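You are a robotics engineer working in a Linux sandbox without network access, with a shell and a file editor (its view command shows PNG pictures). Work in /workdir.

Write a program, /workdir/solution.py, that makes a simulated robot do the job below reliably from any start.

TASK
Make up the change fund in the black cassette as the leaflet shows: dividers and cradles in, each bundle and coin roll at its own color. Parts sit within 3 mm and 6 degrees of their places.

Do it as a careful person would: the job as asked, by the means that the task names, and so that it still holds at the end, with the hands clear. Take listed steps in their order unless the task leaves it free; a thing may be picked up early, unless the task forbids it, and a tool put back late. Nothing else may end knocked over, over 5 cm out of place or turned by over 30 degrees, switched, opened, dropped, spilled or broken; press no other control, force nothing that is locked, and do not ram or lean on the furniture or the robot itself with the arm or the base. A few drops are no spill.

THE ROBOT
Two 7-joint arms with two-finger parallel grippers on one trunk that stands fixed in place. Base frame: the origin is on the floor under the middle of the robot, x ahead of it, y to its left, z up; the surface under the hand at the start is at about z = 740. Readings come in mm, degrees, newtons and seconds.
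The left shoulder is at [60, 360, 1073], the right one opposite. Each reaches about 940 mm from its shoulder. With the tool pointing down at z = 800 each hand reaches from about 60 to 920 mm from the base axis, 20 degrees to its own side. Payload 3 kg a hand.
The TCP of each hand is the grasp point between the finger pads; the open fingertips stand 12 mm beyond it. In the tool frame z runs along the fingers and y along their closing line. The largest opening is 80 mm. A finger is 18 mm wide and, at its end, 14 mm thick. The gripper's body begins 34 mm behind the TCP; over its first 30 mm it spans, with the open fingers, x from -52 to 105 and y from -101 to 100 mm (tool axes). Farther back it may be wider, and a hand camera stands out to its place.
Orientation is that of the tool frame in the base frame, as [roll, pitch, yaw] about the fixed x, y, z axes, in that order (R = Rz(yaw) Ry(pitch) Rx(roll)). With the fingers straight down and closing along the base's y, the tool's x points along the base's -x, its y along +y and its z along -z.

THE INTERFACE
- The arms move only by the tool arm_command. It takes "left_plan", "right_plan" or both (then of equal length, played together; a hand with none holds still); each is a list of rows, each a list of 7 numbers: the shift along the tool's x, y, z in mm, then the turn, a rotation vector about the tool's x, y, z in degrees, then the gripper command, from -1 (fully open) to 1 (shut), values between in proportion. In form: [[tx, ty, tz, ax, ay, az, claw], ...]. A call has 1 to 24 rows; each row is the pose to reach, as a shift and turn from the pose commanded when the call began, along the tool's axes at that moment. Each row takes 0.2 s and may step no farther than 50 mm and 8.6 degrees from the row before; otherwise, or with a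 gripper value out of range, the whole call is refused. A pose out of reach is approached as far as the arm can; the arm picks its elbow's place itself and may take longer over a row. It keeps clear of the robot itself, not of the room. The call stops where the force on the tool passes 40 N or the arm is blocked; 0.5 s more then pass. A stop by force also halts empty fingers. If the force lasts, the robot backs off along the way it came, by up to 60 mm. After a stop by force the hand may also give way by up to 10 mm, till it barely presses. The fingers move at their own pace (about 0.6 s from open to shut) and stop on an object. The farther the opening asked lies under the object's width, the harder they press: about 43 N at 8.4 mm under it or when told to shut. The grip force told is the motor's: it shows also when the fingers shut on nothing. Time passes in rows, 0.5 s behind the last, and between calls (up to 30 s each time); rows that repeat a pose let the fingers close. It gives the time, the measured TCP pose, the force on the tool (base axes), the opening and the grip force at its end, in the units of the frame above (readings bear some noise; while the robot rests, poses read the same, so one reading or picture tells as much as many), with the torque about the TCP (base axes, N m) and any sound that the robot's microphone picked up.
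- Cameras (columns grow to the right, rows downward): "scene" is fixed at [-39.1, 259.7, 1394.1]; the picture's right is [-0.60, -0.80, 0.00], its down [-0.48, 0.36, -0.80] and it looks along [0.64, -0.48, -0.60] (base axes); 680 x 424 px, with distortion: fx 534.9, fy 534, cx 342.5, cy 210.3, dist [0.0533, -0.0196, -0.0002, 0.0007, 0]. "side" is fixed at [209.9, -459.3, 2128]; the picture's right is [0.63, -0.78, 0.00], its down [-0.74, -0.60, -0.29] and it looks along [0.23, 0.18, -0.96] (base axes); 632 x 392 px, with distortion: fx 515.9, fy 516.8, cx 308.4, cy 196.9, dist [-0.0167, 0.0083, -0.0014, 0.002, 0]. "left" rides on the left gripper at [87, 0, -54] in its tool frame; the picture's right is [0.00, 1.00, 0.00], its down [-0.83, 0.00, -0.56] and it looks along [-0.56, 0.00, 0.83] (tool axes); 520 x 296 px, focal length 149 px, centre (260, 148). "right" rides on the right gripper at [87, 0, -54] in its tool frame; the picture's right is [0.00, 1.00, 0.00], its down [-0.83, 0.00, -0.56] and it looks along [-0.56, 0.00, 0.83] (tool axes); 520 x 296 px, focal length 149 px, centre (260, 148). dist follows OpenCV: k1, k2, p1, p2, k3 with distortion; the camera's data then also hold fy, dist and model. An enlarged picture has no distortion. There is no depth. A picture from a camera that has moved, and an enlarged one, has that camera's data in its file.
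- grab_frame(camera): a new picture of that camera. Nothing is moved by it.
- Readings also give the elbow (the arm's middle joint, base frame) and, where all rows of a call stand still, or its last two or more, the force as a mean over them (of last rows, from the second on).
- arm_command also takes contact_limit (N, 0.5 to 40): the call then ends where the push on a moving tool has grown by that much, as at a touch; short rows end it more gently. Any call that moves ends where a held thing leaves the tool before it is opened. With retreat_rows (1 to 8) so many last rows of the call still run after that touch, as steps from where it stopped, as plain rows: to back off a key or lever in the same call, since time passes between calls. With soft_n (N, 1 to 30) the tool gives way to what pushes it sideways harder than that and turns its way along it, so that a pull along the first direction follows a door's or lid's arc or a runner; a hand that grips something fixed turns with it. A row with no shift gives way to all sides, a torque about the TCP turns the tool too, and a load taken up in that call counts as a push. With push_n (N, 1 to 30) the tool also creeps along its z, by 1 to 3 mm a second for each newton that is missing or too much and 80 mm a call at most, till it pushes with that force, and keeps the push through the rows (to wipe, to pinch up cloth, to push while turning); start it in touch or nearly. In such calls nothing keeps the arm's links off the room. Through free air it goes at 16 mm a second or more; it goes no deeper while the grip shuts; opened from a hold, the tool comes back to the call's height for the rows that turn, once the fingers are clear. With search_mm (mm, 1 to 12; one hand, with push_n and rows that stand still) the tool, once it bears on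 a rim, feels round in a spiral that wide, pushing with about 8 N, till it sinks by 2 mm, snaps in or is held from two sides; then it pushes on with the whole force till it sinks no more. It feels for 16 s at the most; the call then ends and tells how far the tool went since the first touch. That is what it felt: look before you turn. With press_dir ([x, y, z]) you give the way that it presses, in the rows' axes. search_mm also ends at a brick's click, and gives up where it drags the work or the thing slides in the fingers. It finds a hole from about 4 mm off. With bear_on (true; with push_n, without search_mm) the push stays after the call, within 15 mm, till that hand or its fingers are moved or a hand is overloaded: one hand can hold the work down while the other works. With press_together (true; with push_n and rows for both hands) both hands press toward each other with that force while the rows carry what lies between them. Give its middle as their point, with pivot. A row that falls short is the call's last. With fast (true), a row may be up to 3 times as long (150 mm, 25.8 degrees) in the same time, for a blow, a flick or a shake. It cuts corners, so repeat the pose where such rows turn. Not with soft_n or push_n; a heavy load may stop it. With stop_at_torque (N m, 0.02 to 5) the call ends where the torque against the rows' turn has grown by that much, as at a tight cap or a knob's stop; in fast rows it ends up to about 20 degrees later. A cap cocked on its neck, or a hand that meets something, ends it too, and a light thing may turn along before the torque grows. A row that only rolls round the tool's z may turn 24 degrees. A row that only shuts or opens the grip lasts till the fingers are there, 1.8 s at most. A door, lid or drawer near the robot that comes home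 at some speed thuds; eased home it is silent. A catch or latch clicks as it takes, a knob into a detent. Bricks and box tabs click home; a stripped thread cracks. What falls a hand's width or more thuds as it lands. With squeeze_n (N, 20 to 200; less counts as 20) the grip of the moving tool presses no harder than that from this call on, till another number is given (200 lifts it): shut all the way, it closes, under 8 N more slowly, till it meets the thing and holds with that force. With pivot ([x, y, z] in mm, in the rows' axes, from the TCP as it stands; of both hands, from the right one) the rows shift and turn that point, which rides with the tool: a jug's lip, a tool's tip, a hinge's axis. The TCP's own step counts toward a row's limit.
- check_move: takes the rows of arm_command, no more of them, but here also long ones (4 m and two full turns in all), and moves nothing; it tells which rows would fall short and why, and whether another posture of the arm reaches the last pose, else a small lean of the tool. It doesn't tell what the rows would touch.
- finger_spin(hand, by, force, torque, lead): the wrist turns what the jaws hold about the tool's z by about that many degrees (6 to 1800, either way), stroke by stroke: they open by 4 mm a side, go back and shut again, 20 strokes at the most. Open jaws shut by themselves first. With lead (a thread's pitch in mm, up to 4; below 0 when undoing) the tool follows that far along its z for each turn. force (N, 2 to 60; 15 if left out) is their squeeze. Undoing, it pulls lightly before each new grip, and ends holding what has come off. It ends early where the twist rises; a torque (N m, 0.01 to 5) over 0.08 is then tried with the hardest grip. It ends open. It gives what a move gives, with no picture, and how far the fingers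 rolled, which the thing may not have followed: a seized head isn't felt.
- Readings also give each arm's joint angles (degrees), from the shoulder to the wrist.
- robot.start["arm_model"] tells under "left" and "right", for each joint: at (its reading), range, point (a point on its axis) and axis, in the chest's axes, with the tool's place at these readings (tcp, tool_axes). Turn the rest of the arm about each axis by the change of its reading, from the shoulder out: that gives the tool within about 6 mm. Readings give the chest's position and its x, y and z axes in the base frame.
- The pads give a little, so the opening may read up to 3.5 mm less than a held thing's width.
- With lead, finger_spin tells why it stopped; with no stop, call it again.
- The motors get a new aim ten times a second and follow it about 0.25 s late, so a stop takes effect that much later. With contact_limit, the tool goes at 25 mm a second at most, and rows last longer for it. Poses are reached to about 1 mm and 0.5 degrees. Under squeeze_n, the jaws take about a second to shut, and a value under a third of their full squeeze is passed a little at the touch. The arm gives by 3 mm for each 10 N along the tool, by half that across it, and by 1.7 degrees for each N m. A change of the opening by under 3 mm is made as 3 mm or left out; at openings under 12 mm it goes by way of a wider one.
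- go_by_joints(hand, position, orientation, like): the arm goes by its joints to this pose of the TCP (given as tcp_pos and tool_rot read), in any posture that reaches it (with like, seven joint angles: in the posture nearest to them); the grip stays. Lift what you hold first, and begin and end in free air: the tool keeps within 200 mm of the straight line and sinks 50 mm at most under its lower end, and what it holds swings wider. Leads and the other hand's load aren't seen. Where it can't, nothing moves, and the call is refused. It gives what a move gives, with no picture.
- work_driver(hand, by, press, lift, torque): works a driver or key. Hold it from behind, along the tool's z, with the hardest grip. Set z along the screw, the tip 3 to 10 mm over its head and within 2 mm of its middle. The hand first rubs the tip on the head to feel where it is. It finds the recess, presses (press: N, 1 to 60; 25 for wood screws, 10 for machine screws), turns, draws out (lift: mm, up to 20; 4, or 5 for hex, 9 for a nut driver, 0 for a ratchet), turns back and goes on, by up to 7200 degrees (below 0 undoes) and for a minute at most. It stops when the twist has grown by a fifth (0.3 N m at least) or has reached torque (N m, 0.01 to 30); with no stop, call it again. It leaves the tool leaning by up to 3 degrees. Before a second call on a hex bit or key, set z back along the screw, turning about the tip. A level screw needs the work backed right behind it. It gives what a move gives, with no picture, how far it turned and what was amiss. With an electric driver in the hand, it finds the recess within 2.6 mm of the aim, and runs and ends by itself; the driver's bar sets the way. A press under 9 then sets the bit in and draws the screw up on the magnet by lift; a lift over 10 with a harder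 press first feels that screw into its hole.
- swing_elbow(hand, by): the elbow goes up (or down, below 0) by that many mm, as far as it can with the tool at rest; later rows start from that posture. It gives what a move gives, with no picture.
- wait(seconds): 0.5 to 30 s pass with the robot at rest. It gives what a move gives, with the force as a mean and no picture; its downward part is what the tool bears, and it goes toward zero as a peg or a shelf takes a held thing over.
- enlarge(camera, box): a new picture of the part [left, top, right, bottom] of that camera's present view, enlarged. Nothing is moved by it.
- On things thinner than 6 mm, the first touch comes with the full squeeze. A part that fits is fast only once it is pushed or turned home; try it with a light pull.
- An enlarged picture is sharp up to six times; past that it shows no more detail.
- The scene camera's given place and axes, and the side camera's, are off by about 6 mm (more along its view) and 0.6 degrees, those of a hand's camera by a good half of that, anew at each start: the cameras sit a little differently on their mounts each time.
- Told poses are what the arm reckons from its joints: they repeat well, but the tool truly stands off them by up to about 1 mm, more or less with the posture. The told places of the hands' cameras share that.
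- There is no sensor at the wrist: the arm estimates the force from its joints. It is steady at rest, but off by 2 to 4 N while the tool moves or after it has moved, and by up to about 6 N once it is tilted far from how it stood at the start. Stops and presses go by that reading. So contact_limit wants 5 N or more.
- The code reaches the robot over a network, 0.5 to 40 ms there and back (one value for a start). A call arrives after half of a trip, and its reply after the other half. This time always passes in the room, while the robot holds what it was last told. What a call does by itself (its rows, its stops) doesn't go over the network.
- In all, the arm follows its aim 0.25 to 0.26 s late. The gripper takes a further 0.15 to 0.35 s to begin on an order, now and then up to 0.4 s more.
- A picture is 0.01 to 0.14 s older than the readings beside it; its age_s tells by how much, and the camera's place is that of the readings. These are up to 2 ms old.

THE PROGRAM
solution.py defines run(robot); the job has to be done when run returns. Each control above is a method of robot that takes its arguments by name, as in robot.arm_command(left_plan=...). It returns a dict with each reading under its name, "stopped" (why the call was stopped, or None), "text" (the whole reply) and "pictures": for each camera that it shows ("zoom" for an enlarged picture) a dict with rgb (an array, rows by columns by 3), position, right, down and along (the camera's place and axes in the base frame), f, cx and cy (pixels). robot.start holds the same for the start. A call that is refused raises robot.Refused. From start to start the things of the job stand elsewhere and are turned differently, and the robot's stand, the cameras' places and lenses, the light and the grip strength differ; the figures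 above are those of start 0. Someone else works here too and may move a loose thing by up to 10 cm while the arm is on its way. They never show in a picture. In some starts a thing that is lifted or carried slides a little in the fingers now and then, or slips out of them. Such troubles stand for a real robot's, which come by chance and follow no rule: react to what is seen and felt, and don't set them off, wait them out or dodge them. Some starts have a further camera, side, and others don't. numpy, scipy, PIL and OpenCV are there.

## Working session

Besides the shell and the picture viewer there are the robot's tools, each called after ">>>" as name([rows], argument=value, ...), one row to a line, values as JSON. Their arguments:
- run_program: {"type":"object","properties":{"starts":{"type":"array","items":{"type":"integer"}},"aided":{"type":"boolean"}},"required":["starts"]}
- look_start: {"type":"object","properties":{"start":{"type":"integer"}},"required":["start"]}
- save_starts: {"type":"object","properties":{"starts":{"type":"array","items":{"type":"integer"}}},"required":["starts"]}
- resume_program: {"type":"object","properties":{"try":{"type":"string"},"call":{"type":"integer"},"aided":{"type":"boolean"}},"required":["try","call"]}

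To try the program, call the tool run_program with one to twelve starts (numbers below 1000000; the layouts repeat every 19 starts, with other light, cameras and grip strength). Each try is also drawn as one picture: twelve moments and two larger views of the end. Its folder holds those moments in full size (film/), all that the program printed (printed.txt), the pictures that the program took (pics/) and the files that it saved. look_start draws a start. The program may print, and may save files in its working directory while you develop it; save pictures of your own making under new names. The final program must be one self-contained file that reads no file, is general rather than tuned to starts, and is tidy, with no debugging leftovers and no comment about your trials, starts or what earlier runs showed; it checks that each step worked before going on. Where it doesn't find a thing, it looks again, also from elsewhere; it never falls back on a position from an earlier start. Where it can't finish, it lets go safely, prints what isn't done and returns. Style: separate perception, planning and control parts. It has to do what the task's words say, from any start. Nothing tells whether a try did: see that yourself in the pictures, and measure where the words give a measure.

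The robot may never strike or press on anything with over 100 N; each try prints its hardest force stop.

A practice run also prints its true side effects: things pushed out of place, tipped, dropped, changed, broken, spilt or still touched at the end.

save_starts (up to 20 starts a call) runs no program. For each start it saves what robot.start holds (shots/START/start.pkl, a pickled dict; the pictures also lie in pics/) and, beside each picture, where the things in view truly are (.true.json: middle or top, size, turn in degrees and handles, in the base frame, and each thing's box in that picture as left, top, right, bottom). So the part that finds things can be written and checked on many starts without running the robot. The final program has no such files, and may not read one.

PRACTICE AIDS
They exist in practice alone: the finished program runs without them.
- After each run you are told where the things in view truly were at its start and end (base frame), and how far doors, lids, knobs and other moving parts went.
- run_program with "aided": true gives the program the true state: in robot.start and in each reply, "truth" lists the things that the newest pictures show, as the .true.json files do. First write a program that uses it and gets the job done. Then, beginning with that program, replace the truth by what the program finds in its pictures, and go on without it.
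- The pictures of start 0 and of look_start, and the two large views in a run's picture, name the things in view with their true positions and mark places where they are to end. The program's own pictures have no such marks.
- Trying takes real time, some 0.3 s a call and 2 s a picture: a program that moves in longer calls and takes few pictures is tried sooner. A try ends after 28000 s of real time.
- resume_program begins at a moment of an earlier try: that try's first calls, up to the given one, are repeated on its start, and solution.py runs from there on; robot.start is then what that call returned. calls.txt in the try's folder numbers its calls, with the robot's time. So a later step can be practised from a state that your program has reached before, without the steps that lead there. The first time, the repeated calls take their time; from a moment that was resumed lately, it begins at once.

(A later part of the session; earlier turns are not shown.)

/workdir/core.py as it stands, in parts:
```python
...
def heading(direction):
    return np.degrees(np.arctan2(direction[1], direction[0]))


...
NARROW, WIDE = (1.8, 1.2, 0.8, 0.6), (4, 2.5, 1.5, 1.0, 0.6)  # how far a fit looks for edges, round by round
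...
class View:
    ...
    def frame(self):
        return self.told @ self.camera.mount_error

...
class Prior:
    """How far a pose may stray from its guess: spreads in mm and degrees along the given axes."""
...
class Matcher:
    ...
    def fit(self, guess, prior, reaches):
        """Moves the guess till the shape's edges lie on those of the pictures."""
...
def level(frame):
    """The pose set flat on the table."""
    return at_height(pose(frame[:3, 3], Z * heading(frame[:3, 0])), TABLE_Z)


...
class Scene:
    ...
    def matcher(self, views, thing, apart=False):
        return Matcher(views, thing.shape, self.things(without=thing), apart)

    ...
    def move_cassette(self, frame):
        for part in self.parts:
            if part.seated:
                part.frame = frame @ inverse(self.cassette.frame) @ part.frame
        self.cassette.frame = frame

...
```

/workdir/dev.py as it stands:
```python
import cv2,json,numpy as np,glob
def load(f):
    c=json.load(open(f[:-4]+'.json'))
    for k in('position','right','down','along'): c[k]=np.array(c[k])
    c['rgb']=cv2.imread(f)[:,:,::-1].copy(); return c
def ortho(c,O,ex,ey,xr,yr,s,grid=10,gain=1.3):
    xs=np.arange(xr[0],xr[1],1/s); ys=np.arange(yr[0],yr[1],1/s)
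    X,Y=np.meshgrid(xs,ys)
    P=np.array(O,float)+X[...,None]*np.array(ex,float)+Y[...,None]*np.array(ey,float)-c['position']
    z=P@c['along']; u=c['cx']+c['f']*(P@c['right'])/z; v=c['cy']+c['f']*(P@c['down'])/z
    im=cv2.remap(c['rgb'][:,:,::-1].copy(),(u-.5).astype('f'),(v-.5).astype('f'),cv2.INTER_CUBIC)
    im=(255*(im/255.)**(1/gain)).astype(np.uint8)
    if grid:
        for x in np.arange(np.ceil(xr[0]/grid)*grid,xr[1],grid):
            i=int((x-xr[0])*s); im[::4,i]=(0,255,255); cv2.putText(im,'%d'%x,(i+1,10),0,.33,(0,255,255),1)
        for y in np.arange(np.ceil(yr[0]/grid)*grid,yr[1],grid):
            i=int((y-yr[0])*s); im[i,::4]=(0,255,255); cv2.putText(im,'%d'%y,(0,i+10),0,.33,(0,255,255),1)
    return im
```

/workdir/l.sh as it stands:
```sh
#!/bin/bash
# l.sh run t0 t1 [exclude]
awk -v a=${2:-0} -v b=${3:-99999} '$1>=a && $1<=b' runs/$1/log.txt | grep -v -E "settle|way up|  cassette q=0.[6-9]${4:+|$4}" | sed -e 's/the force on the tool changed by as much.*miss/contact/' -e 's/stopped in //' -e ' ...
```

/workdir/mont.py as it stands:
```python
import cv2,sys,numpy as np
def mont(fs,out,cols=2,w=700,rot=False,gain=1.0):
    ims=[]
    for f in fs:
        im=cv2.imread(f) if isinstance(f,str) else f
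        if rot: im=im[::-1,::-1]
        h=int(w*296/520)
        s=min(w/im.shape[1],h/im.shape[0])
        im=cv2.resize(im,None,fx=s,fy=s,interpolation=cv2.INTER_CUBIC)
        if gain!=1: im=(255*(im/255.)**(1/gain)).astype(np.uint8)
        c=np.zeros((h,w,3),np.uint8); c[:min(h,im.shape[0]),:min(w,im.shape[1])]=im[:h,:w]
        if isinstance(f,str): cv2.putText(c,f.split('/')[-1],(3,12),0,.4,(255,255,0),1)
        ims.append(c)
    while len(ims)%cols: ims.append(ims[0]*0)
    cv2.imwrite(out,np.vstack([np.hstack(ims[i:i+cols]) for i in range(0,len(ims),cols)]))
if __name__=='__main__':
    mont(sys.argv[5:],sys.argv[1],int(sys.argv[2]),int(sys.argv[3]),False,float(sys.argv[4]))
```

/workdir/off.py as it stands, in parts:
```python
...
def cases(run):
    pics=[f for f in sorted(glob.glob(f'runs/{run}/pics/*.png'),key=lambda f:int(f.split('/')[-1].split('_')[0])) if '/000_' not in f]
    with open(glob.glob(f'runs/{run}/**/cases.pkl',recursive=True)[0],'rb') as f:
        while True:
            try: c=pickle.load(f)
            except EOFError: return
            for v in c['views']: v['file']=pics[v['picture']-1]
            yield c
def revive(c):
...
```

View /workdir/v/a.png

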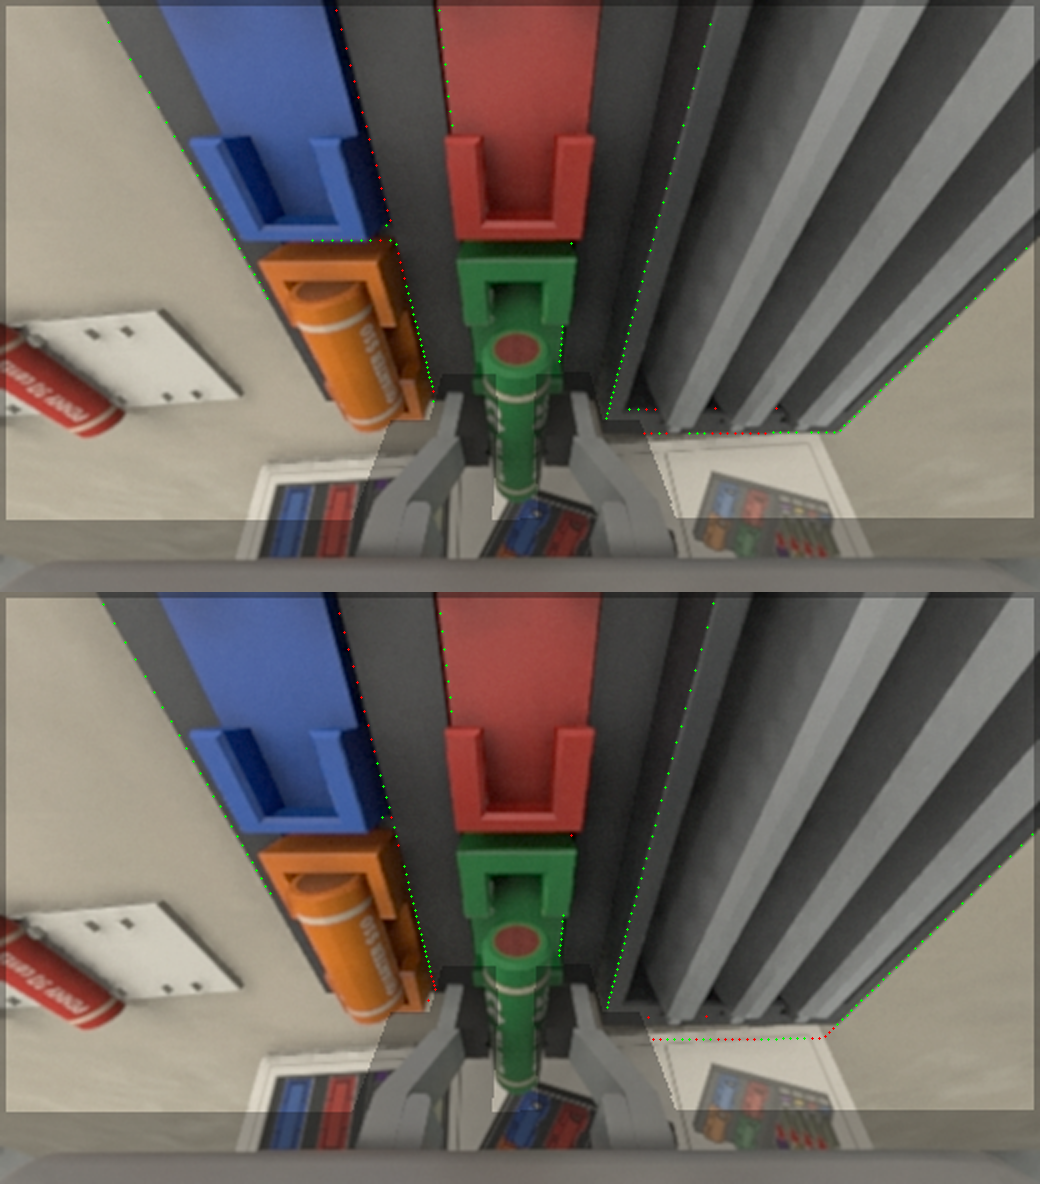

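```bash
cd /workdir; cat > t3.py <<'E'
from off import *
import sys
R={}
for run in sys.argv[1:]:
    anchor=None
    for c in cases(run):
        if anchor is None: anchor=level(c['fixed'][0]['frame']); tc=np.round((anchor[:2,3]-[25,-30])/50)*50+[25,-30]; print(run,'anchor err',(anchor[:2,3]-tc).round(1))
        if c['t']>(296 if '3010' in run else 520): break
        if c['tag']!='cassette': continue
        V,sc,p=revive(c); sc.move_cassette(anchor); m=sc.matcher(V,sc.cassette)
        for name,prior,reaches in (('n1.5',Prior((1.5,1.5,1,0.2,0.2,.3)),NARROW),('w1.5',Prior((1.5,1.5,1,0.2,0.2,.3)),WIDE),('n.4',Prior((.4,.4,.4,0.1,0.1,.1)),NARROW),('w10',Prior((10, 10, 1.5, 0.2, 0.2, 5)),WIDE)):
            f=m.fit(anchor,prior,reaches); R.setdefault(name,[]).append(np.r_[f.frame[:2,3]-tc,f.frame[2,3]-740,heading(f.frame[:3,0]),f.support,f.evidence])
for k,v in R.items():
    v=np.array(v); print(k,len(v),'mean',v.mean(0),'std',v.std(0),'max',np.abs(v[:,:4]).max(0),'support pct',np.percentile(v[:,4],[0,2,10]))
E
(timeout 560 python3 t3.py 016_start{1,2,13,14,18,11} 017_start{3002,3003} > r1.txt & timeout 560 python3 t3.py 017_start30{04,05,06,07,08,09,10,11} > r2.txt; wait); cat r1.txt r2.txt
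```

```text
016_start1 anchor err [0.3 0. ]
016_start2 anchor err [-0.4 -0.3]
016_start13 anchor err [ 0.3 -1. ]
016_start14 anchor err [-0.5  0.9]
016_start18 anchor err [0.1 0.7]
016_start11 anchor err [-0.4 -0.3]
017_start3002 anchor err [-0.6 -0.5]
017_start3003 anchor err [-0.6  0.3]
n1.5 235 mean [ -0.08   0.04  -0.51   0.11   0.88 317.97] std [  0.41   0.58   0.51   0.11   0.06 178.05] max [1.63 1.61 1.64 0.39] support pct [0.7  0.74 0.8 ]
w1.5 235 mean [ -0.08   0.04  -0.51   0.11   0.88 320.76] std [  0.44   0.59   0.52   0.1    0.06 178.48] max [1.76 1.63 1.66 0.38] support pct [0.68 0.75 0.81]
n.4 235 mean [ -0.11   0.03  -0.41   0.1    0.87 313.56] std [  0.37   0.58   0.43   0.09   0.07 179.67] max [1.15 1.51 1.33 0.32] support pct [0.59 0.7  0.79]
w10 235 mean [ -0.07   0.04  -0.53   0.12   0.88 321.63] std [  0.45   0.6    0.54   0.11   0.06 178.3 ] max [2.04 1.65 1.7  0.4 ] support pct [0.71 0.76 0.81]
017_start3004 anchor err [-0.2  0.1]
017_start3005 anchor err [ 0.3 -0.1]
017_start3006 anchor err [-0.   0.1]
017_start3007 anchor err [-0.2  0.3]
017_start3008 anchor err [ 0.3 -0.9]
017_start3009 anchor err [-0.4 -0.1]
017_start3010 anchor err [0.3 0.3]
017_start3011 anchor err [-0.3 -0.1]
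n1.5 240 mean [  0.07  -0.    -0.51   0.09   0.87 320.65] std [  0.4    0.53   0.43   0.1    0.08 177.86] max [1.06 1.81 1.58 0.35] support pct [0.57 0.64 0.77]
w1.5 240 mean [  0.07   0.    -0.54   0.08   0.87 329.29] std [  0.43   0.53   0.36   0.1    0.07 181.98] max [1.15 1.57 1.58 0.34] support pct [0.58 0.7  0.78]
n.4 240 mean [  0.06  -0.06  -0.41   0.07   0.85 310.14] std [  0.35   0.49   0.34   0.08   0.1  184.9 ] max [0.96 1.38 1.11 0.24] support pct [0.4  0.59 0.72]
w10 240 mean [  0.08   0.01  -0.55   0.09   0.88 330.01] std [  0.47   0.53   0.38   0.11   0.07 181.34] max [2.01 1.59 1.62 0.41] support pct [0.58 0.71 0.78]
```

```bash
cd /workdir; W=130 ./l.sh 017_start3010 3085 3392 | cut -c1-110; awk '$2>3325 && $2<3336' runs/017_start3010/calls.txt; ls runs/017_start3010/film; grep -h "astray\|fell short" runs/01[4-7]*/log.txt | grep -v "F \[.* [4-9]\.[0-9]*\]\|F \[.* 1[0-9]\.[0-9]*\]" | sed 's/  */ /g' | cut -c1-120 | head -20
```

```text
3085.0 explored red cradle q=0.37 c=0.47 e=39 [678.3 -278.9 817.7 43. 48.5 127.4] ERR [1.3 -71.9 52.7] yaw 37 
3085.0 SETBACK it was not found
3085.0 == green cradle
3104.3 explored green cradle None 
3117.3 survey green cradle None 
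3120.1 survey green cradle None 
3123.8 survey green cradle None 
3127.7 survey green cradle None 
3131.1 astray [3.05 3.57 0.78 0.19 0.2 0.1 ] F [-0.3 1. 1.4]
3132.1 survey green cradle None 
3136.4 survey green cradle None 
3144.7 survey green cradle None 
3147.6 survey green cradle None 
3151.1 survey green cradle None 
3154.9 survey green cradle None 
3159.2 survey green cradle None 
3163.4 survey green cradle None 
3181.2 explored green cradle None 
3203.8 explored green cradle None 
3218.5 explored green cradle None 
3234.9 explored green cradle None 
3250.7 explored green cradle q=0.51 c=0.81 e=28 [732.7 -229.1 792.1 68.2 -20.3 -172. ] ERR [-40.3 -23.1 27.1] 
3271.9 explored green cradle None 
3271.9 SETBACK it was not found
3271.9 == red cradle
3291.1 explored red cradle None 
3304.3 survey red cradle None 
3306.8 survey red cradle None 
3310.6 survey red cradle None 
3314.3 survey red cradle None 
3318.2 survey red cradle None 
3322.4 survey red cradle None 
3331.6 survey red cradle None 
3333.9 stop: it fell short miss [36.1 11.82 -21.74 1.11 1.77 -5.88] F [-0.8 3.5 1.6] op 79.8
3333.9 SETBACK the left arm was stopped on its way
3350.0 explored red cradle None 
3363.2 survey red cradle None 
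3365.7 survey red cradle None 
3369.5 survey red cradle None 
3373.3 survey red cradle None 
3377.2 survey red cradle None 
3381.4 survey red cradle None 
3389.6 survey red cradle None 
3391.2 stop: it fell short miss [36.54 12.96 -22.71 1.07 2.08 -6.37] F [-1.4 2.9 1.7] op 79.8
3391.2 SETBACK the left arm was stopped on its way
2432 3326.0 s arm_command
2433 3330.6 s arm_command
2434 3331.6 s wait
2435 3331.6 s grab_frame
2436 3333.9 s arm_command
00_0s.png
01_81s.png
02_208s.png
03_401s.png
04_679s.png
05_929s.png
06_1423s.png
07_1942s.png
08_2385s.png
09_2785s.png
10_3438s.png
11_3897s.png
1431.2 stop: it fell short miss [ 1.54 155.17 4.83 0.77 -1.77 -7.31] F [-0.2 -0.3 -1.6] op 79.6
1509.2 stop: it fell short miss [ 0.64 158.26 4.78 0.92 -1.98 -7.71] F [-0.7 -0.4 1.2] op 79.6
1606.4 stop: it fell short miss [ 1.9 156.55 4.49 0.86 -1.68 -7.21] F [ 0.2 -1.4 -2.1] op 79.6
1685.6 stop: it fell short miss [ 1.01 158.12 4.84 0.79 -1.97 -7.51] F [-0.6 0.4 0.5] op 79.6
1833.4 stop: it fell short miss [ 1.76 155.29 5.08 0.63 -1.97 -7.12] F [-0.1 0.4 0.5] op 79.6
1918.4 stop: it fell short miss [ 1.94 154.71 4.7 0.73 -1.87 -7.12] F [-0.7 0. 0.3] op 79.6
2021.2 stop: it fell short miss [ 1.42 156.72 4.51 0.78 -1.87 -7.41] F [-1.8 1.1 0. ] op 79.6
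2122.6 stop: it fell short miss [ 0.72 159.94 4.79 0.41 -1.84 -7.62] F [ 1.5 -1.2 -1.4] op 79.6
2126.3 astray [-1.8 0.7 4.4 0.8 0. 0.6] F [ 1.2 0.5 -0.7]
2208.5 astray [ 1.54 4.1 0.37 -0.15 0. -0.6 ] F [-0.8 -0.7 1.2]
2223.8 stop: it fell short miss [ 0.78 159.81 4.8 0.37 -1.95 -7.42] F [-1.1 0.4 0.3] op 79.6
2325.9 stop: it fell short miss [ 1.54 155.93 4.63 0.9 -2.18 -7.02] F [ 0. -0.6 -1.5] op 79.6
2420.5 stop: it fell short miss [ 1.92 157.15 5. 0.62 -1.76 -7.61] F [-0.1 -0.3 -0.8] op 79.6
2505.2 stop: it fell short miss [ 1.35 157.35 5. 0.72 -2.07 -7.12] F [-0.5 -1.1 -1.1] op 79.6
2588.7 stop: it fell short miss [ 1.89 156.48 5.61 0.66 -1.77 -7.22] F [0. 0.5 0.2] op 79.6
2683.5 stop: it fell short miss [ 1.84 155.6 4.68 0.97 -1.78 -7.31] F [-0.8 -0.3 1. ] op 79.6
2798.4 stop: it fell short miss [ 0.59 148.1 4.96 0.7 -1.87 -6.92] F [ 1.5 0.5 -0.6] op 79.6
2886.0 stop: it fell short miss [ 0.59 148.6 5.37 0.58 -1.97 -6.82] F [ 0.2 0.1 -0.3] op 79.6
2959.8 stop: it fell short miss [ 0.69 148.92 4.88 0.77 -1.88 -6.72] F [ 0. -0.1 -1.9] op 79.6
3031.6 stop: it fell short miss [ 1.07 146.91 5.86 0.49 -1.86 -6.82] F [-0.2 0.5 -0.8] op 79.6
```

```bash
cd /workdir; ls; wc -l src/*; cat build.sh; cat ed.py
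```

```text
__pycache__
acc.py
build.sh
cal.py
col.py
core.py
dbg.py
dev.py
e.py
ed.py
l.sh
lg.sh
lib0.py
m_cas.py
m_cr.py
m_rack.py
m_roll.py
meas.py
mont.py
odd.py
off.py
pics
r1.txt
r2.txt
reg.py
runs
shots
show.py
solution.py
src
src_v1
src_v2
src_v3
src_v4
start0
sur.py
t1.py
t2.py
t3.py
v
x1.py
x2.py
x3.py
    16 src/0_head.py
   126 src/1_geometry.py
   334 src/2_models.py
   775 src/3_perception.py
   400 src/4_planning.py
   155 src/5_control.py
   375 src/6_job.py
  2181 total
#!/bin/bash
# build.sh [extra dev files...] | build.sh final
cd /workdir
cat src/[0-9]_*.py dbg.py > core.py
if [ "$1" = final ]; then cat src/[0-9]_*.py | grep -v '#dbg$' > solution.py; else cat core.py "$@" > solution.py; fi
python3 -m py_compile solution.py
class Ed:
    def __init__(s,p): s.p=p if '/' in p else [f for f in __import__('glob').glob('src/*.py') if p in f][0]; s.s=open(s.p).read()
    def __call__(s,a,b,n=1):
        assert s.s.count(a)==n,(s.s.count(a),a)
        s.s=s.s.replace(a,b); open(s.p,'w').write(s.s)
    def block(s,start,end,b):
        assert s.s.count(start)==1,(s.s.count(start),start)
        i=s.s.index(start); j=s.s.index(end,i+len(start)) if end else len(s.s)
        s.s=s.s[:i]+b+s.s[j:]; open(s.p,'w').write(s.s)
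```

```bash
cd /workdir; cat src/0_head.py src/1_*.py src/2_*.py
```

```text
"""Makes up the change fund: dividers, cradles, coin rolls and bill bundles go into the cassette.

The file has five parts: geometry, models of the things, perception, planning and control,
followed by the job that ties them together. Lengths are in mm, angles in degrees, and
poses are 4 x 4 matrices in the robot's base frame unless their name says otherwise.
"""
import contextlib
import heapq
import itertools
from dataclasses import dataclass, field
from functools import cache, cached_property

import cv2
import numpy as np
from scipy.spatial.transform import Rotation


# ======================================================================================
# Geometry
# ======================================================================================

X, Y, Z = np.eye(3)


def pose(position=(0, 0, 0), turn=(0, 0, 0)):
    """The pose with this position and this rotation vector."""
    result = np.eye(4)
    result[:3, :3] = cv2.Rodrigues(np.radians(np.asarray(turn, float)))[0]
    result[:3, 3] = position
    return result


def pose_from_axes(position, axes):
    result = pose(position)
    result[:3, :3] = Rotation.from_matrix(axes).as_matrix()
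    return result


def inverse(frame):
    result = np.eye(4)
    result[:3, :3] = frame[:3, :3].T
    result[:3, 3] = -frame[:3, :3].T @ frame[:3, 3]
    return result


def transform(frame, points):
    return np.asarray(points, float) @ frame[:3, :3].T + frame[:3, 3]


def rotation_vector(matrix):
    return Rotation.from_matrix(matrix).as_rotvec(degrees=True)


def offset(start, end):
    """Shift and turn from start to end, along the axes of start."""
    step = inverse(start) @ end
    return np.concatenate([step[:3, 3], rotation_vector(step[:3, :3])])


def nudged(frame, step):
    """The pose shifted and turned about its own origin, along the base axes."""
    result = pose(turn=step[3:6]) @ frame
    result[:3, 3] = frame[:3, 3] + step[:3]
    return result


def departure(frame, guess):
    """Shift and turn from the guess to the pose, along the base axes."""
    return np.concatenate([frame[:3, 3] - guess[:3, 3], rotation_vector(frame[:3, :3] @ guess[:3, :3].T)])


def aligning(direction, goal):
    """The least turn that brings the direction onto the goal."""
    return pose(turn=Rotation.align_vectors(goal, direction)[0].as_rotvec(degrees=True))


def between(start, end, share):
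    step = offset(start, end) * share
    return start @ pose(step[:3], step[3:])


def shifted(frame, shift):
    """The pose moved along the base axes."""
    return pose(shift) @ frame


def raised(frame, height):
    return shifted(frame, (0, 0, height))


def at_height(frame, z):
    return raised(frame, z - frame[2, 3])


def heading(direction):
    return np.degrees(np.arctan2(direction[1], direction[0]))


def angle_between(first, second):
    return np.degrees(np.arccos(np.clip(unit(first) @ unit(second), -1, 1)))


def wrapped(angle):
    return (angle + 180) % 360 - 180


def unit(vectors):
    return vectors / np.maximum(np.linalg.norm(vectors, axis=-1, keepdims=True), 1e-9)


def grid(*axes):
    return np.array(list(itertools.product(*axes)), float)


def box(x, y, z):
    """A box as its lowest and its highest corner, from its extent along each axis."""
    return np.array([sorted(x), sorted(y), sorted(z)], float).T


def box_corners(corners):
    return grid(*corners.T)


def entry_shares(starts, rays, boxes, margin):
    """After what share of its length each ray enters one of the boxes, grown by the margin; inf if it does not."""
    starts, rays = starts[..., None, :], np.where(np.abs(rays) < 1e-9, 1e-9, rays)[:, None]
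    low, high = (boxes[:, 0] - margin - starts) / rays, (boxes[:, 1] + margin - starts) / rays
    enters, leaves = np.minimum(low, high).max(2), np.maximum(low, high).min(2)
    return np.where((enters < leaves) & (leaves > 0), enters, np.inf).min(1)


def blocked(points, eye, boxes, margin):
    """Which points one of the boxes, grown by the margin, hides from the eye."""
    return entry_shares(points, eye - points, boxes, margin) < 1


def box_distance(points, boxes):
    """Distance of each point to the nearest box; below zero inside one."""
    excess = np.maximum(boxes[:, 0] - points[:, None], points[:, None] - boxes[:, 1])
    outside = np.linalg.norm(np.maximum(excess, 0), axis=2)
    return (outside + np.minimum(excess.max(2), 0)).min(1)


# ======================================================================================
# Models of the things and of the hand
# ======================================================================================

TABLE_Z = 740.0
HUES = {"red": 0, "orange": 22, "yellow": 49, "green": 141, "blue": 225, "purple": 261}
COLORS = tuple(HUES)

BILL_FLOOR = 8.0
POCKET_FLOOR = 12.0
CASSETTE_TRAY = 22.0
CASSETTE_WALL = 42.0
SLOT_YS = (75.0, 104.0, 46.0)
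BAY_YS = (118.5, 89.5, 60.5, 31.5)
POCKETS = ((48.5, -95.0), (48.5, -27.0), (-48.5, -95.0), (-48.5, -27.0))
CRADLE_FLOOR = 14.6
RACK_SLOTS, RACK_PITCH = 7, 38.0
LEAFLET_TILT = 33.0
HOLDER_FLOOR = 5.0  # of the rack and of the rolls' tray
ROLL_SIZES = {"red": (77.0, 19.55), "blue": (79.0, 21.7), "green": (69.0, 18.4), "orange": (71.0, 24.76)}
WRAPPER = 0.15  # by which a roll looks thicker than it feels

FINGERTIP = 12.0
FINGER_PROFILE = ((12.0, 14.4), (-5.5, 14.6), (-23.0, 25.5), (-34.0, 25.5))  # tool z, thickness
HAND_BODY = np.array([box((-24, 24), (-101, 101), (-110, -34)),
                      box((-52, -24), (-20, 20), (-80, -38)),
                      box((24, 105), (-18, 18), (-95, -44))])


@dataclass
class Edges:
    """Points along edges, each with its direction and the normals of the two faces that meet there."""
    points: np.ndarray
    directions: np.ndarray
    normals: np.ndarray
    outline_only: np.ndarray

    @classmethod
    def along(cls, lines, spacing):
        rows = []
        for start, end, first, second, outline_only in lines:
            start, end = np.array(start, float), np.array(end, float)
            count = max(1, round(np.linalg.norm(end - start) / spacing))
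            for share in (np.arange(count) + 0.5) / count:
                rows.append((start + share * (end - start), unit(end - start), (first, second), outline_only))
        return cls(*(np.array(column) for column in zip(*rows)))

    def faces_seen(self, eyes):
        depth = (self.normals * self.points[:, None]).sum(2)
        return (eyes @ self.normals[:, i].T > depth[:, i] for i in (0, 1))

    def outlining(self, eyes):
        """Which points lie on the outline as seen from each eye."""
        return np.logical_xor(*self.faces_seen(eyes))

    def facing(self, eyes):
        """Which points show as an edge from each eye, if nothing stands before them."""
        first, second = self.faces_seen(eyes)
        return np.where(self.outline_only, first ^ second, first | second)


class Shape:
    """What a thing looks like and the room it takes, in its own frame: x along it, z up."""

    def __init__(self, kind, size, boxes, bold_lines, fine_lines, spots, color=None):
        self.kind, self.color = kind, color
        self.look = color or ("grey" if kind in ("divider", "leaflet") else kind)  # the material that gives it away
        self.size = np.array(size, float)
        self.boxes = np.array(boxes)
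        self.bold = Edges.along(bold_lines, max(size) / 8)
        spacing = max(2.5, max(size) / 70)
        self.edges = Edges.along(bold_lines + fine_lines, spacing)
        self.is_bold = np.arange(len(self.edges.points)) < len(Edges.along(bold_lines, spacing).points)
        self.spots, self.spot_normals = (np.array([spot[i] for spot in spots], float) for i in (0, 1))
        self.spot_labels = [spot[2] for spot in spots]

    def __str__(self):
        return f"{self.color} {self.kind}" if self.color else self.kind

    @cached_property
    def corners(self):
        return np.vstack([box_corners(corners) for corners in self.boxes])

    @cached_property
    def bounds(self):
        return np.array([[self.corners.min(0), self.corners.max(0)]])

    @cached_property
    def radius(self):
        return np.linalg.norm(self.corners, axis=1).max()

    @cached_property
    def surface(self):
        return np.vstack([box_surface(corners, 6.0) for corners in self.boxes])

    @cached_property
    def core(self):
        """Points well inside it."""
        shares = grid(np.linspace(0.06, 0.94, 12), (0.3, 0.5, 0.7), (0.3, 0.5, 0.7))
        points = self.bounds[0, 0] + np.ptp(self.bounds[0], axis=0) * shares
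        return points[box_distance(points, self.boxes) < 0]


def line(start, end, first, second=None, outline_only=False):
    return start, end, first, first if second is None else second, outline_only


def rectangle_lines(x, y, z):
    corners = [(x[0], y[0], z), (x[1], y[0], z), (x[1], y[1], z), (x[0], y[1], z)]
    return [line(corners[i - 1], corners[i], Z) for i in range(4)]


def box_lines(corners):
    lines = []
    for axis in range(3):
        first, second = (axis + 1) % 3, (axis + 2) % 3
        for i, j in itertools.product((0, 1), repeat=2):
            ends = corners.copy()
            ends[:, first], ends[:, second] = corners[i, first], corners[j, second]
            lines.append(line(*ends, np.eye(3)[first] * (2 * i - 1), np.eye(3)[second] * (2 * j - 1)))
    return lines


def box_surface(corners, spacing):
    counts = np.ceil((corners[1] - corners[0]) / spacing).astype(int) + 1
    points = grid(*(np.linspace(low, high, n) for low, high, n in zip(*corners, counts)))
    return points[(np.isclose(points, corners[0]) | np.isclose(points, corners[1])).any(1)]


def mirrored(lines, *axes):
    """The lines together with their mirror images across these axes."""
    for axis in axes:
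        flip = 1 - 2 * axis
        lines = lines + [(a * flip, b * flip, m * flip, n * flip, only) for a, b, m, n, only in lines]
    return lines


def around(middle, half):
    return middle - half, middle + half


def cassette_shape():
    """The origin lies under its middle; the bill box is on the +y side, its color tabs at -x."""
    floor, tray, wall = POCKET_FLOOR, CASSETTE_TRAY, CASSETTE_WALL
    boxes = [box((-100, 100), (-135, 15), (0, floor)), box((-100, 100), (15, 135), (0, BILL_FLOOR)),
             box((-100, 100), (15, 23), (0, wall)), box((-100, 100), (127, 135), (0, wall)),
             box((-3, 3), (-135, 15), (0, tray))]
    boxes += [box((-100, 100), y, (0, tray)) for y in ((-135, -115.5), (-74.5, -47.5), (-6.5, 15))]
    for side in (-1, 1):
        boxes += [box((94 * side, 100 * side), (-135, 15), (0, tray)),
                  box((88.5 * side, 100 * side), (15, 135), (0, wall))]
        boxes += [box((81 * side, 100 * side), around(y, 11.65), (0, wall - 1)) for y in BAY_YS]
    bold = mirrored([line((100, 15, wall), (100, 135, wall), Z, X),
                     line((100, -135, tray), (100, 15, tray), Z, X),
                     line((100, -135, 0), (100, 135, 0), -Z, X)], X)
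    bold += [line((-100, 135, wall), (100, 135, wall), Z, Y), line((-100, 135, 0), (100, 135, 0), -Z, Y),
             line((-100, -135, tray), (100, -135, tray), Z, -Y), line((-100, -135, 0), (100, -135, 0), -Z, -Y)]
    fine = [line((-100, 15, wall), (100, 15, wall), Z, -Y)]
    spots = [((x, y, wall), Z, "dark") for x, y in grid((-60, 0, 60, 94), (19, 131))]
    spots += [((x, y, tray), Z, "dark") for x, y in grid((-70, 0, 70), (-126, -61, 4))]
    for x, y in POCKETS:
        bold += rectangle_lines(around(x, 35.05), around(y, 15.05), floor + 0.8)
        fine += rectangle_lines(around(x, 45.5), around(y, 20.5), tray - 1)
        spots += [((x + dx, y, floor), Z, "vivid") for dx in (-20, 0, 20)]
    for y in BAY_YS:
        bold += rectangle_lines((-98, -85), around(y, 8.55), wall + 0.75)
        fine += mirrored([line((81, y - 8, wall - 1), (81, y + 8, wall - 1), Z)], X)
        spots += [((-91.5, y, wall), Z, "vivid")]
    return Shape("cassette", (200, 270, wall), boxes, bold, fine, spots)


def divider_shape():
    body, ridge = box((-80, 80), (-6, 6), (-22, 19)), box((-77, 77), (-3, 3), (-22, 22))
    tongues = box((-88, 88), (-2.5, 2.5), (-20, 17.6))
    bold = mirrored([line((-80, 6, 19), (80, 6, 19), unit(Y + Z), Y), line((-80, 6, -21), (80, 6, -21), -Z, Y)], Y)
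    bold += mirrored([line((88, 2.5, -20), (88, 2.5, 17.6), X, Y), line((80, 6, -20), (80, 6, 19), X, Y),
                      line((80, 2.5, 17.6), (88, 2.5, 17.6), Z, Y), line((80, 0, 19), (80, 6, 19), Z, X),
                      line((88, 0, 17.6), (88, 2.5, 17.6), Z, X)], X, Y)
    fine = mirrored([line((0, 3, 22), (77, 3, 22), Z, unit(Y + Z)), line((77, 0, 22), (77, 3, 22), Z, unit(X + Z)),
                     line((77, 3, 22), (80, 6, 19), unit(X + Z), unit(Y + Z)),
                     line((88, 0, -20), (88, 2.5, -20), -Z, X), line((80, 2.5, -20), (88, 2.5, -20), -Z, Y)], X, Y)
    spots = []
    for x, side in grid(np.linspace(-72, 72, 9), (-1, 1)):
        spots += [((x, 0, 22 * side), Z * side, "grey"), ((x, 6 * side, 8), Y * side, "grey")]
    return Shape("divider", (176, 12, 44), [body, ridge, tongues], bold, fine, spots)


def bundle_shape(color):
    body = box((-78, 78), (-5.4, 5.4), (-33, 33))
    band = mirrored([line((25, 0, 33), (25, 5.4, 33), Z), line((25, 5.4, 0), (25, 5.4, 33), Y)], X, Y, Z)
    spots = []
    for x, side in grid((-70, -50, -32, -19, -7, 7, 19, 32, 50, 70), (-1, 1)):
        label = color if abs(x) < 25 else "paper"
        spots += [((x, 0, 33 * side), Z * side, label)]
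        spots += [((x, 5.4 * side, z), Y * side, label) for z in (-27, 27)]
    return Shape("bundle", (156, 10.8, 66), [body], box_lines(body) + band, [], spots, color)


def cradle_shape(color):
    length, diameter = ROLL_SIZES[color]
    end, side, floor = length / 2 + 1, diameter / 2 + 0.75, CRADLE_FLOOR - 13
    boxes = [box((-45, 45), (-20, 20), (-11, floor))]
    for i, j in grid((-1, 1), (-1, 1)):
        boxes += [box((16 * i, 45 * i), (side * j, 20 * j), (-11, 12.5)),
                  box((end * i, 45 * i), (-20, 20), (-11, 12.5))]
    bold = mirrored([line((17, 20, 13), (45, 20, 13), Z, Y), line((45, 0, 13), (45, 20, 13), Z, X),
                     line((0, 20, -10.5), (45, 20, -10.5), -Z, Y), line((45, 0, -10.5), (45, 20, -10.5), -Z, X),
                     line((45, 20, -10.5), (45, 20, 13), X, Y), line((0, 20, floor), (16, 20, floor), Z, Y),
                     line((16, 20, floor), (16, 20, 12), -X, Y), line((16, side, 12), (16, 20, 12), Z, -X)], X, Y)
    fine = mirrored([line((16, side, 12), (end, side, 12), Z, -Y), line((end, 0, 12), (end, side, 12), Z, -X),
                     line((16, side, floor), (16, 20, floor), Z), line((16, side, floor), (16, side, 12), -X, -Y),
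                     line((16, side, floor), (end, side, floor), Z), line((end, 0, floor), (end, side, floor), Z)], X, Y)
    spots = []
    for x, j in grid((-40, -22, 22, 40), (-1, 1)):
        spots += [((x, 16 * j, 13), Z, color), ((x / 2, 10 * j, floor), Z, color),
                  ((x, 20 * j, -4), Y * j, color), ((x, 20 * j, 8), Y * j, color), ((x, 14 * j, -13), -Z, color)]
    return Shape("cradle", (90, 40, 26), boxes, bold, fine, spots, color)


def roll_shape(color):
    length, diameter = ROLL_SIZES[color]
    half, radius, step = length / 2 + WRAPPER, diameter / 2 + WRAPPER, np.radians(15)

    def radial(angle):
        return np.array([0, np.cos(angle), np.sin(angle)])

    bold, fine, spots = [], [], []
    for k, angle in enumerate(np.arange(24) * step):
        normal, before, after = radial(angle), radial(angle - step / 2), radial(angle + step / 2)

        def arc(x, r, *normals, outline_only=False):
            return mirrored([line(X * x + r * before, X * x + r * after, *normals, outline_only=outline_only)], X)

        bevel, flank = unit(normal + X), normal * radius
        bold += [line(flank - X * (half - 3), flank + X * (half - 3), before, after, True)]
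        rims = arc(half - 1.2, radius, normal, bevel, outline_only=True)
        rims += arc(half, radius - 1.2, bevel, X, outline_only=True)
        rings = arc(0.777 * half, radius, normal)
        (fine if k % 2 else bold).extend(rims + rings)
        fine += arc(0.708 * half, radius, normal)
        if k % 3 == 0:
            spots += [(X * share * half + flank, normal, color) for share in (-0.88, -0.5, -0.2, 0.2, 0.5, 0.88)]
    body = box((-half, half), around(0, radius), around(0, radius))
    return Shape("roll", (length, diameter, diameter), [body], bold, fine, spots, color)


def rack_shape(slots):
    body = box((-60, 60), around(0, slots * RACK_PITCH / 2 + 1), (0, 20))
    return Shape("rack", body[1] - body[0], [body], box_lines(body), [], [((0, 0, 20), Z, "grey")])


def leaflet_shape():
    """The origin is the middle of its lower edge; z runs up the sheet, which faces -x and has its stand behind."""
    width, height = 430.0, 310.0
    sheet = box((0, 160), around(0, width / 2), (0, height))
    corners = [(0, -width / 2, 0), (0, width / 2, 0), (0, width / 2, height), (0, -width / 2, height)]
    lines = [line(corners[i - 1], corners[i], -X) for i in range(4)]
    spots = [((0, y, z), -X, "white") for y, z in grid((-208, 208), (6, 80, 160, 240))]
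    for y in range(-195, 196, 65):
        spots += [((0, y, 6), -X, "white"), ((0, y, -8), -X, "table")]
    return Shape("leaflet", (3, width, height), [sheet], lines, [], spots)


def finger_boxes(opening):
    return np.array([box((-11, 11), (side * opening / 2, side * (opening / 2 + thickness)), (front, back))
                     for side in (-1, 1)
                     for (front, _), (back, thickness) in zip(FINGER_PROFILE, FINGER_PROFILE[1:])])


@cache
def finger_points(opening):
    depths, thicknesses = np.array(FINGER_PROFILE[::-1]).T
    points = []
    for side, x, z, share in grid((-1, 1), (-9, 0, 9), np.linspace(-34, FINGERTIP, 13), np.linspace(0, 1, 8)):
        points.append((x, side * (opening / 2 + share * np.interp(z, depths, thicknesses)), z))
    return np.array(points)


HAND_BODY_POINTS = np.vstack([box_surface(corners, 9.0) for corners in HAND_BODY])


def hand_points(opening):
    return np.vstack([finger_points(opening), HAND_BODY_POINTS])


@dataclass(eq=False)
class Thing:
    """A thing with its pose as last seen; a part also has its place, as a pose in the cassette."""
    shape: Shape
    frame: np.ndarray = None
    place: np.ndarray = None
    seated: bool = False
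    lost_at: np.ndarray = None  # where it was last, while its pose is not known
    misses: list = field(default_factory=list)  # poses of a hand in which it did not get hold of it

    def __str__(self):
        return str(self.shape)

    @property
    def position(self):
        return self.frame[:3, 3]

    @property
    def corners(self):
        return transform(self.frame, self.shape.corners)

    def lose(self):
        self.lost_at, self.frame, self.seated = self.position, None, False


def distance_to(points, things, limit):
    """The least distance of the points to these things, if it is under the limit; below zero inside one."""
    middle = points.mean(0)
    radius = np.linalg.norm(points - middle, axis=1).max()
    for thing in things:
        if np.linalg.norm(thing.position - middle) - thing.shape.radius - radius > limit:
            continue
        local = transform(inverse(thing.frame), points)
        near = local[box_distance(local, thing.shape.bounds) < max(limit, 0)]
        if len(near):
            limit = min(limit, box_distance(near, thing.shape.boxes).min())
    return limit


def distance_inside(points, things):
    """How deep each point lies in one of these things; below zero outside them all."""
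    depths = [-box_distance(transform(inverse(thing.frame), points), thing.shape.boxes) for thing in things]
    return np.max([np.full(len(points), -1.0), *depths], 0)


def clearance(points, things):
    """The least distance of the points to the table and to these things."""
    return distance_to(points, things, points[:, 2].min() - TABLE_Z)
```

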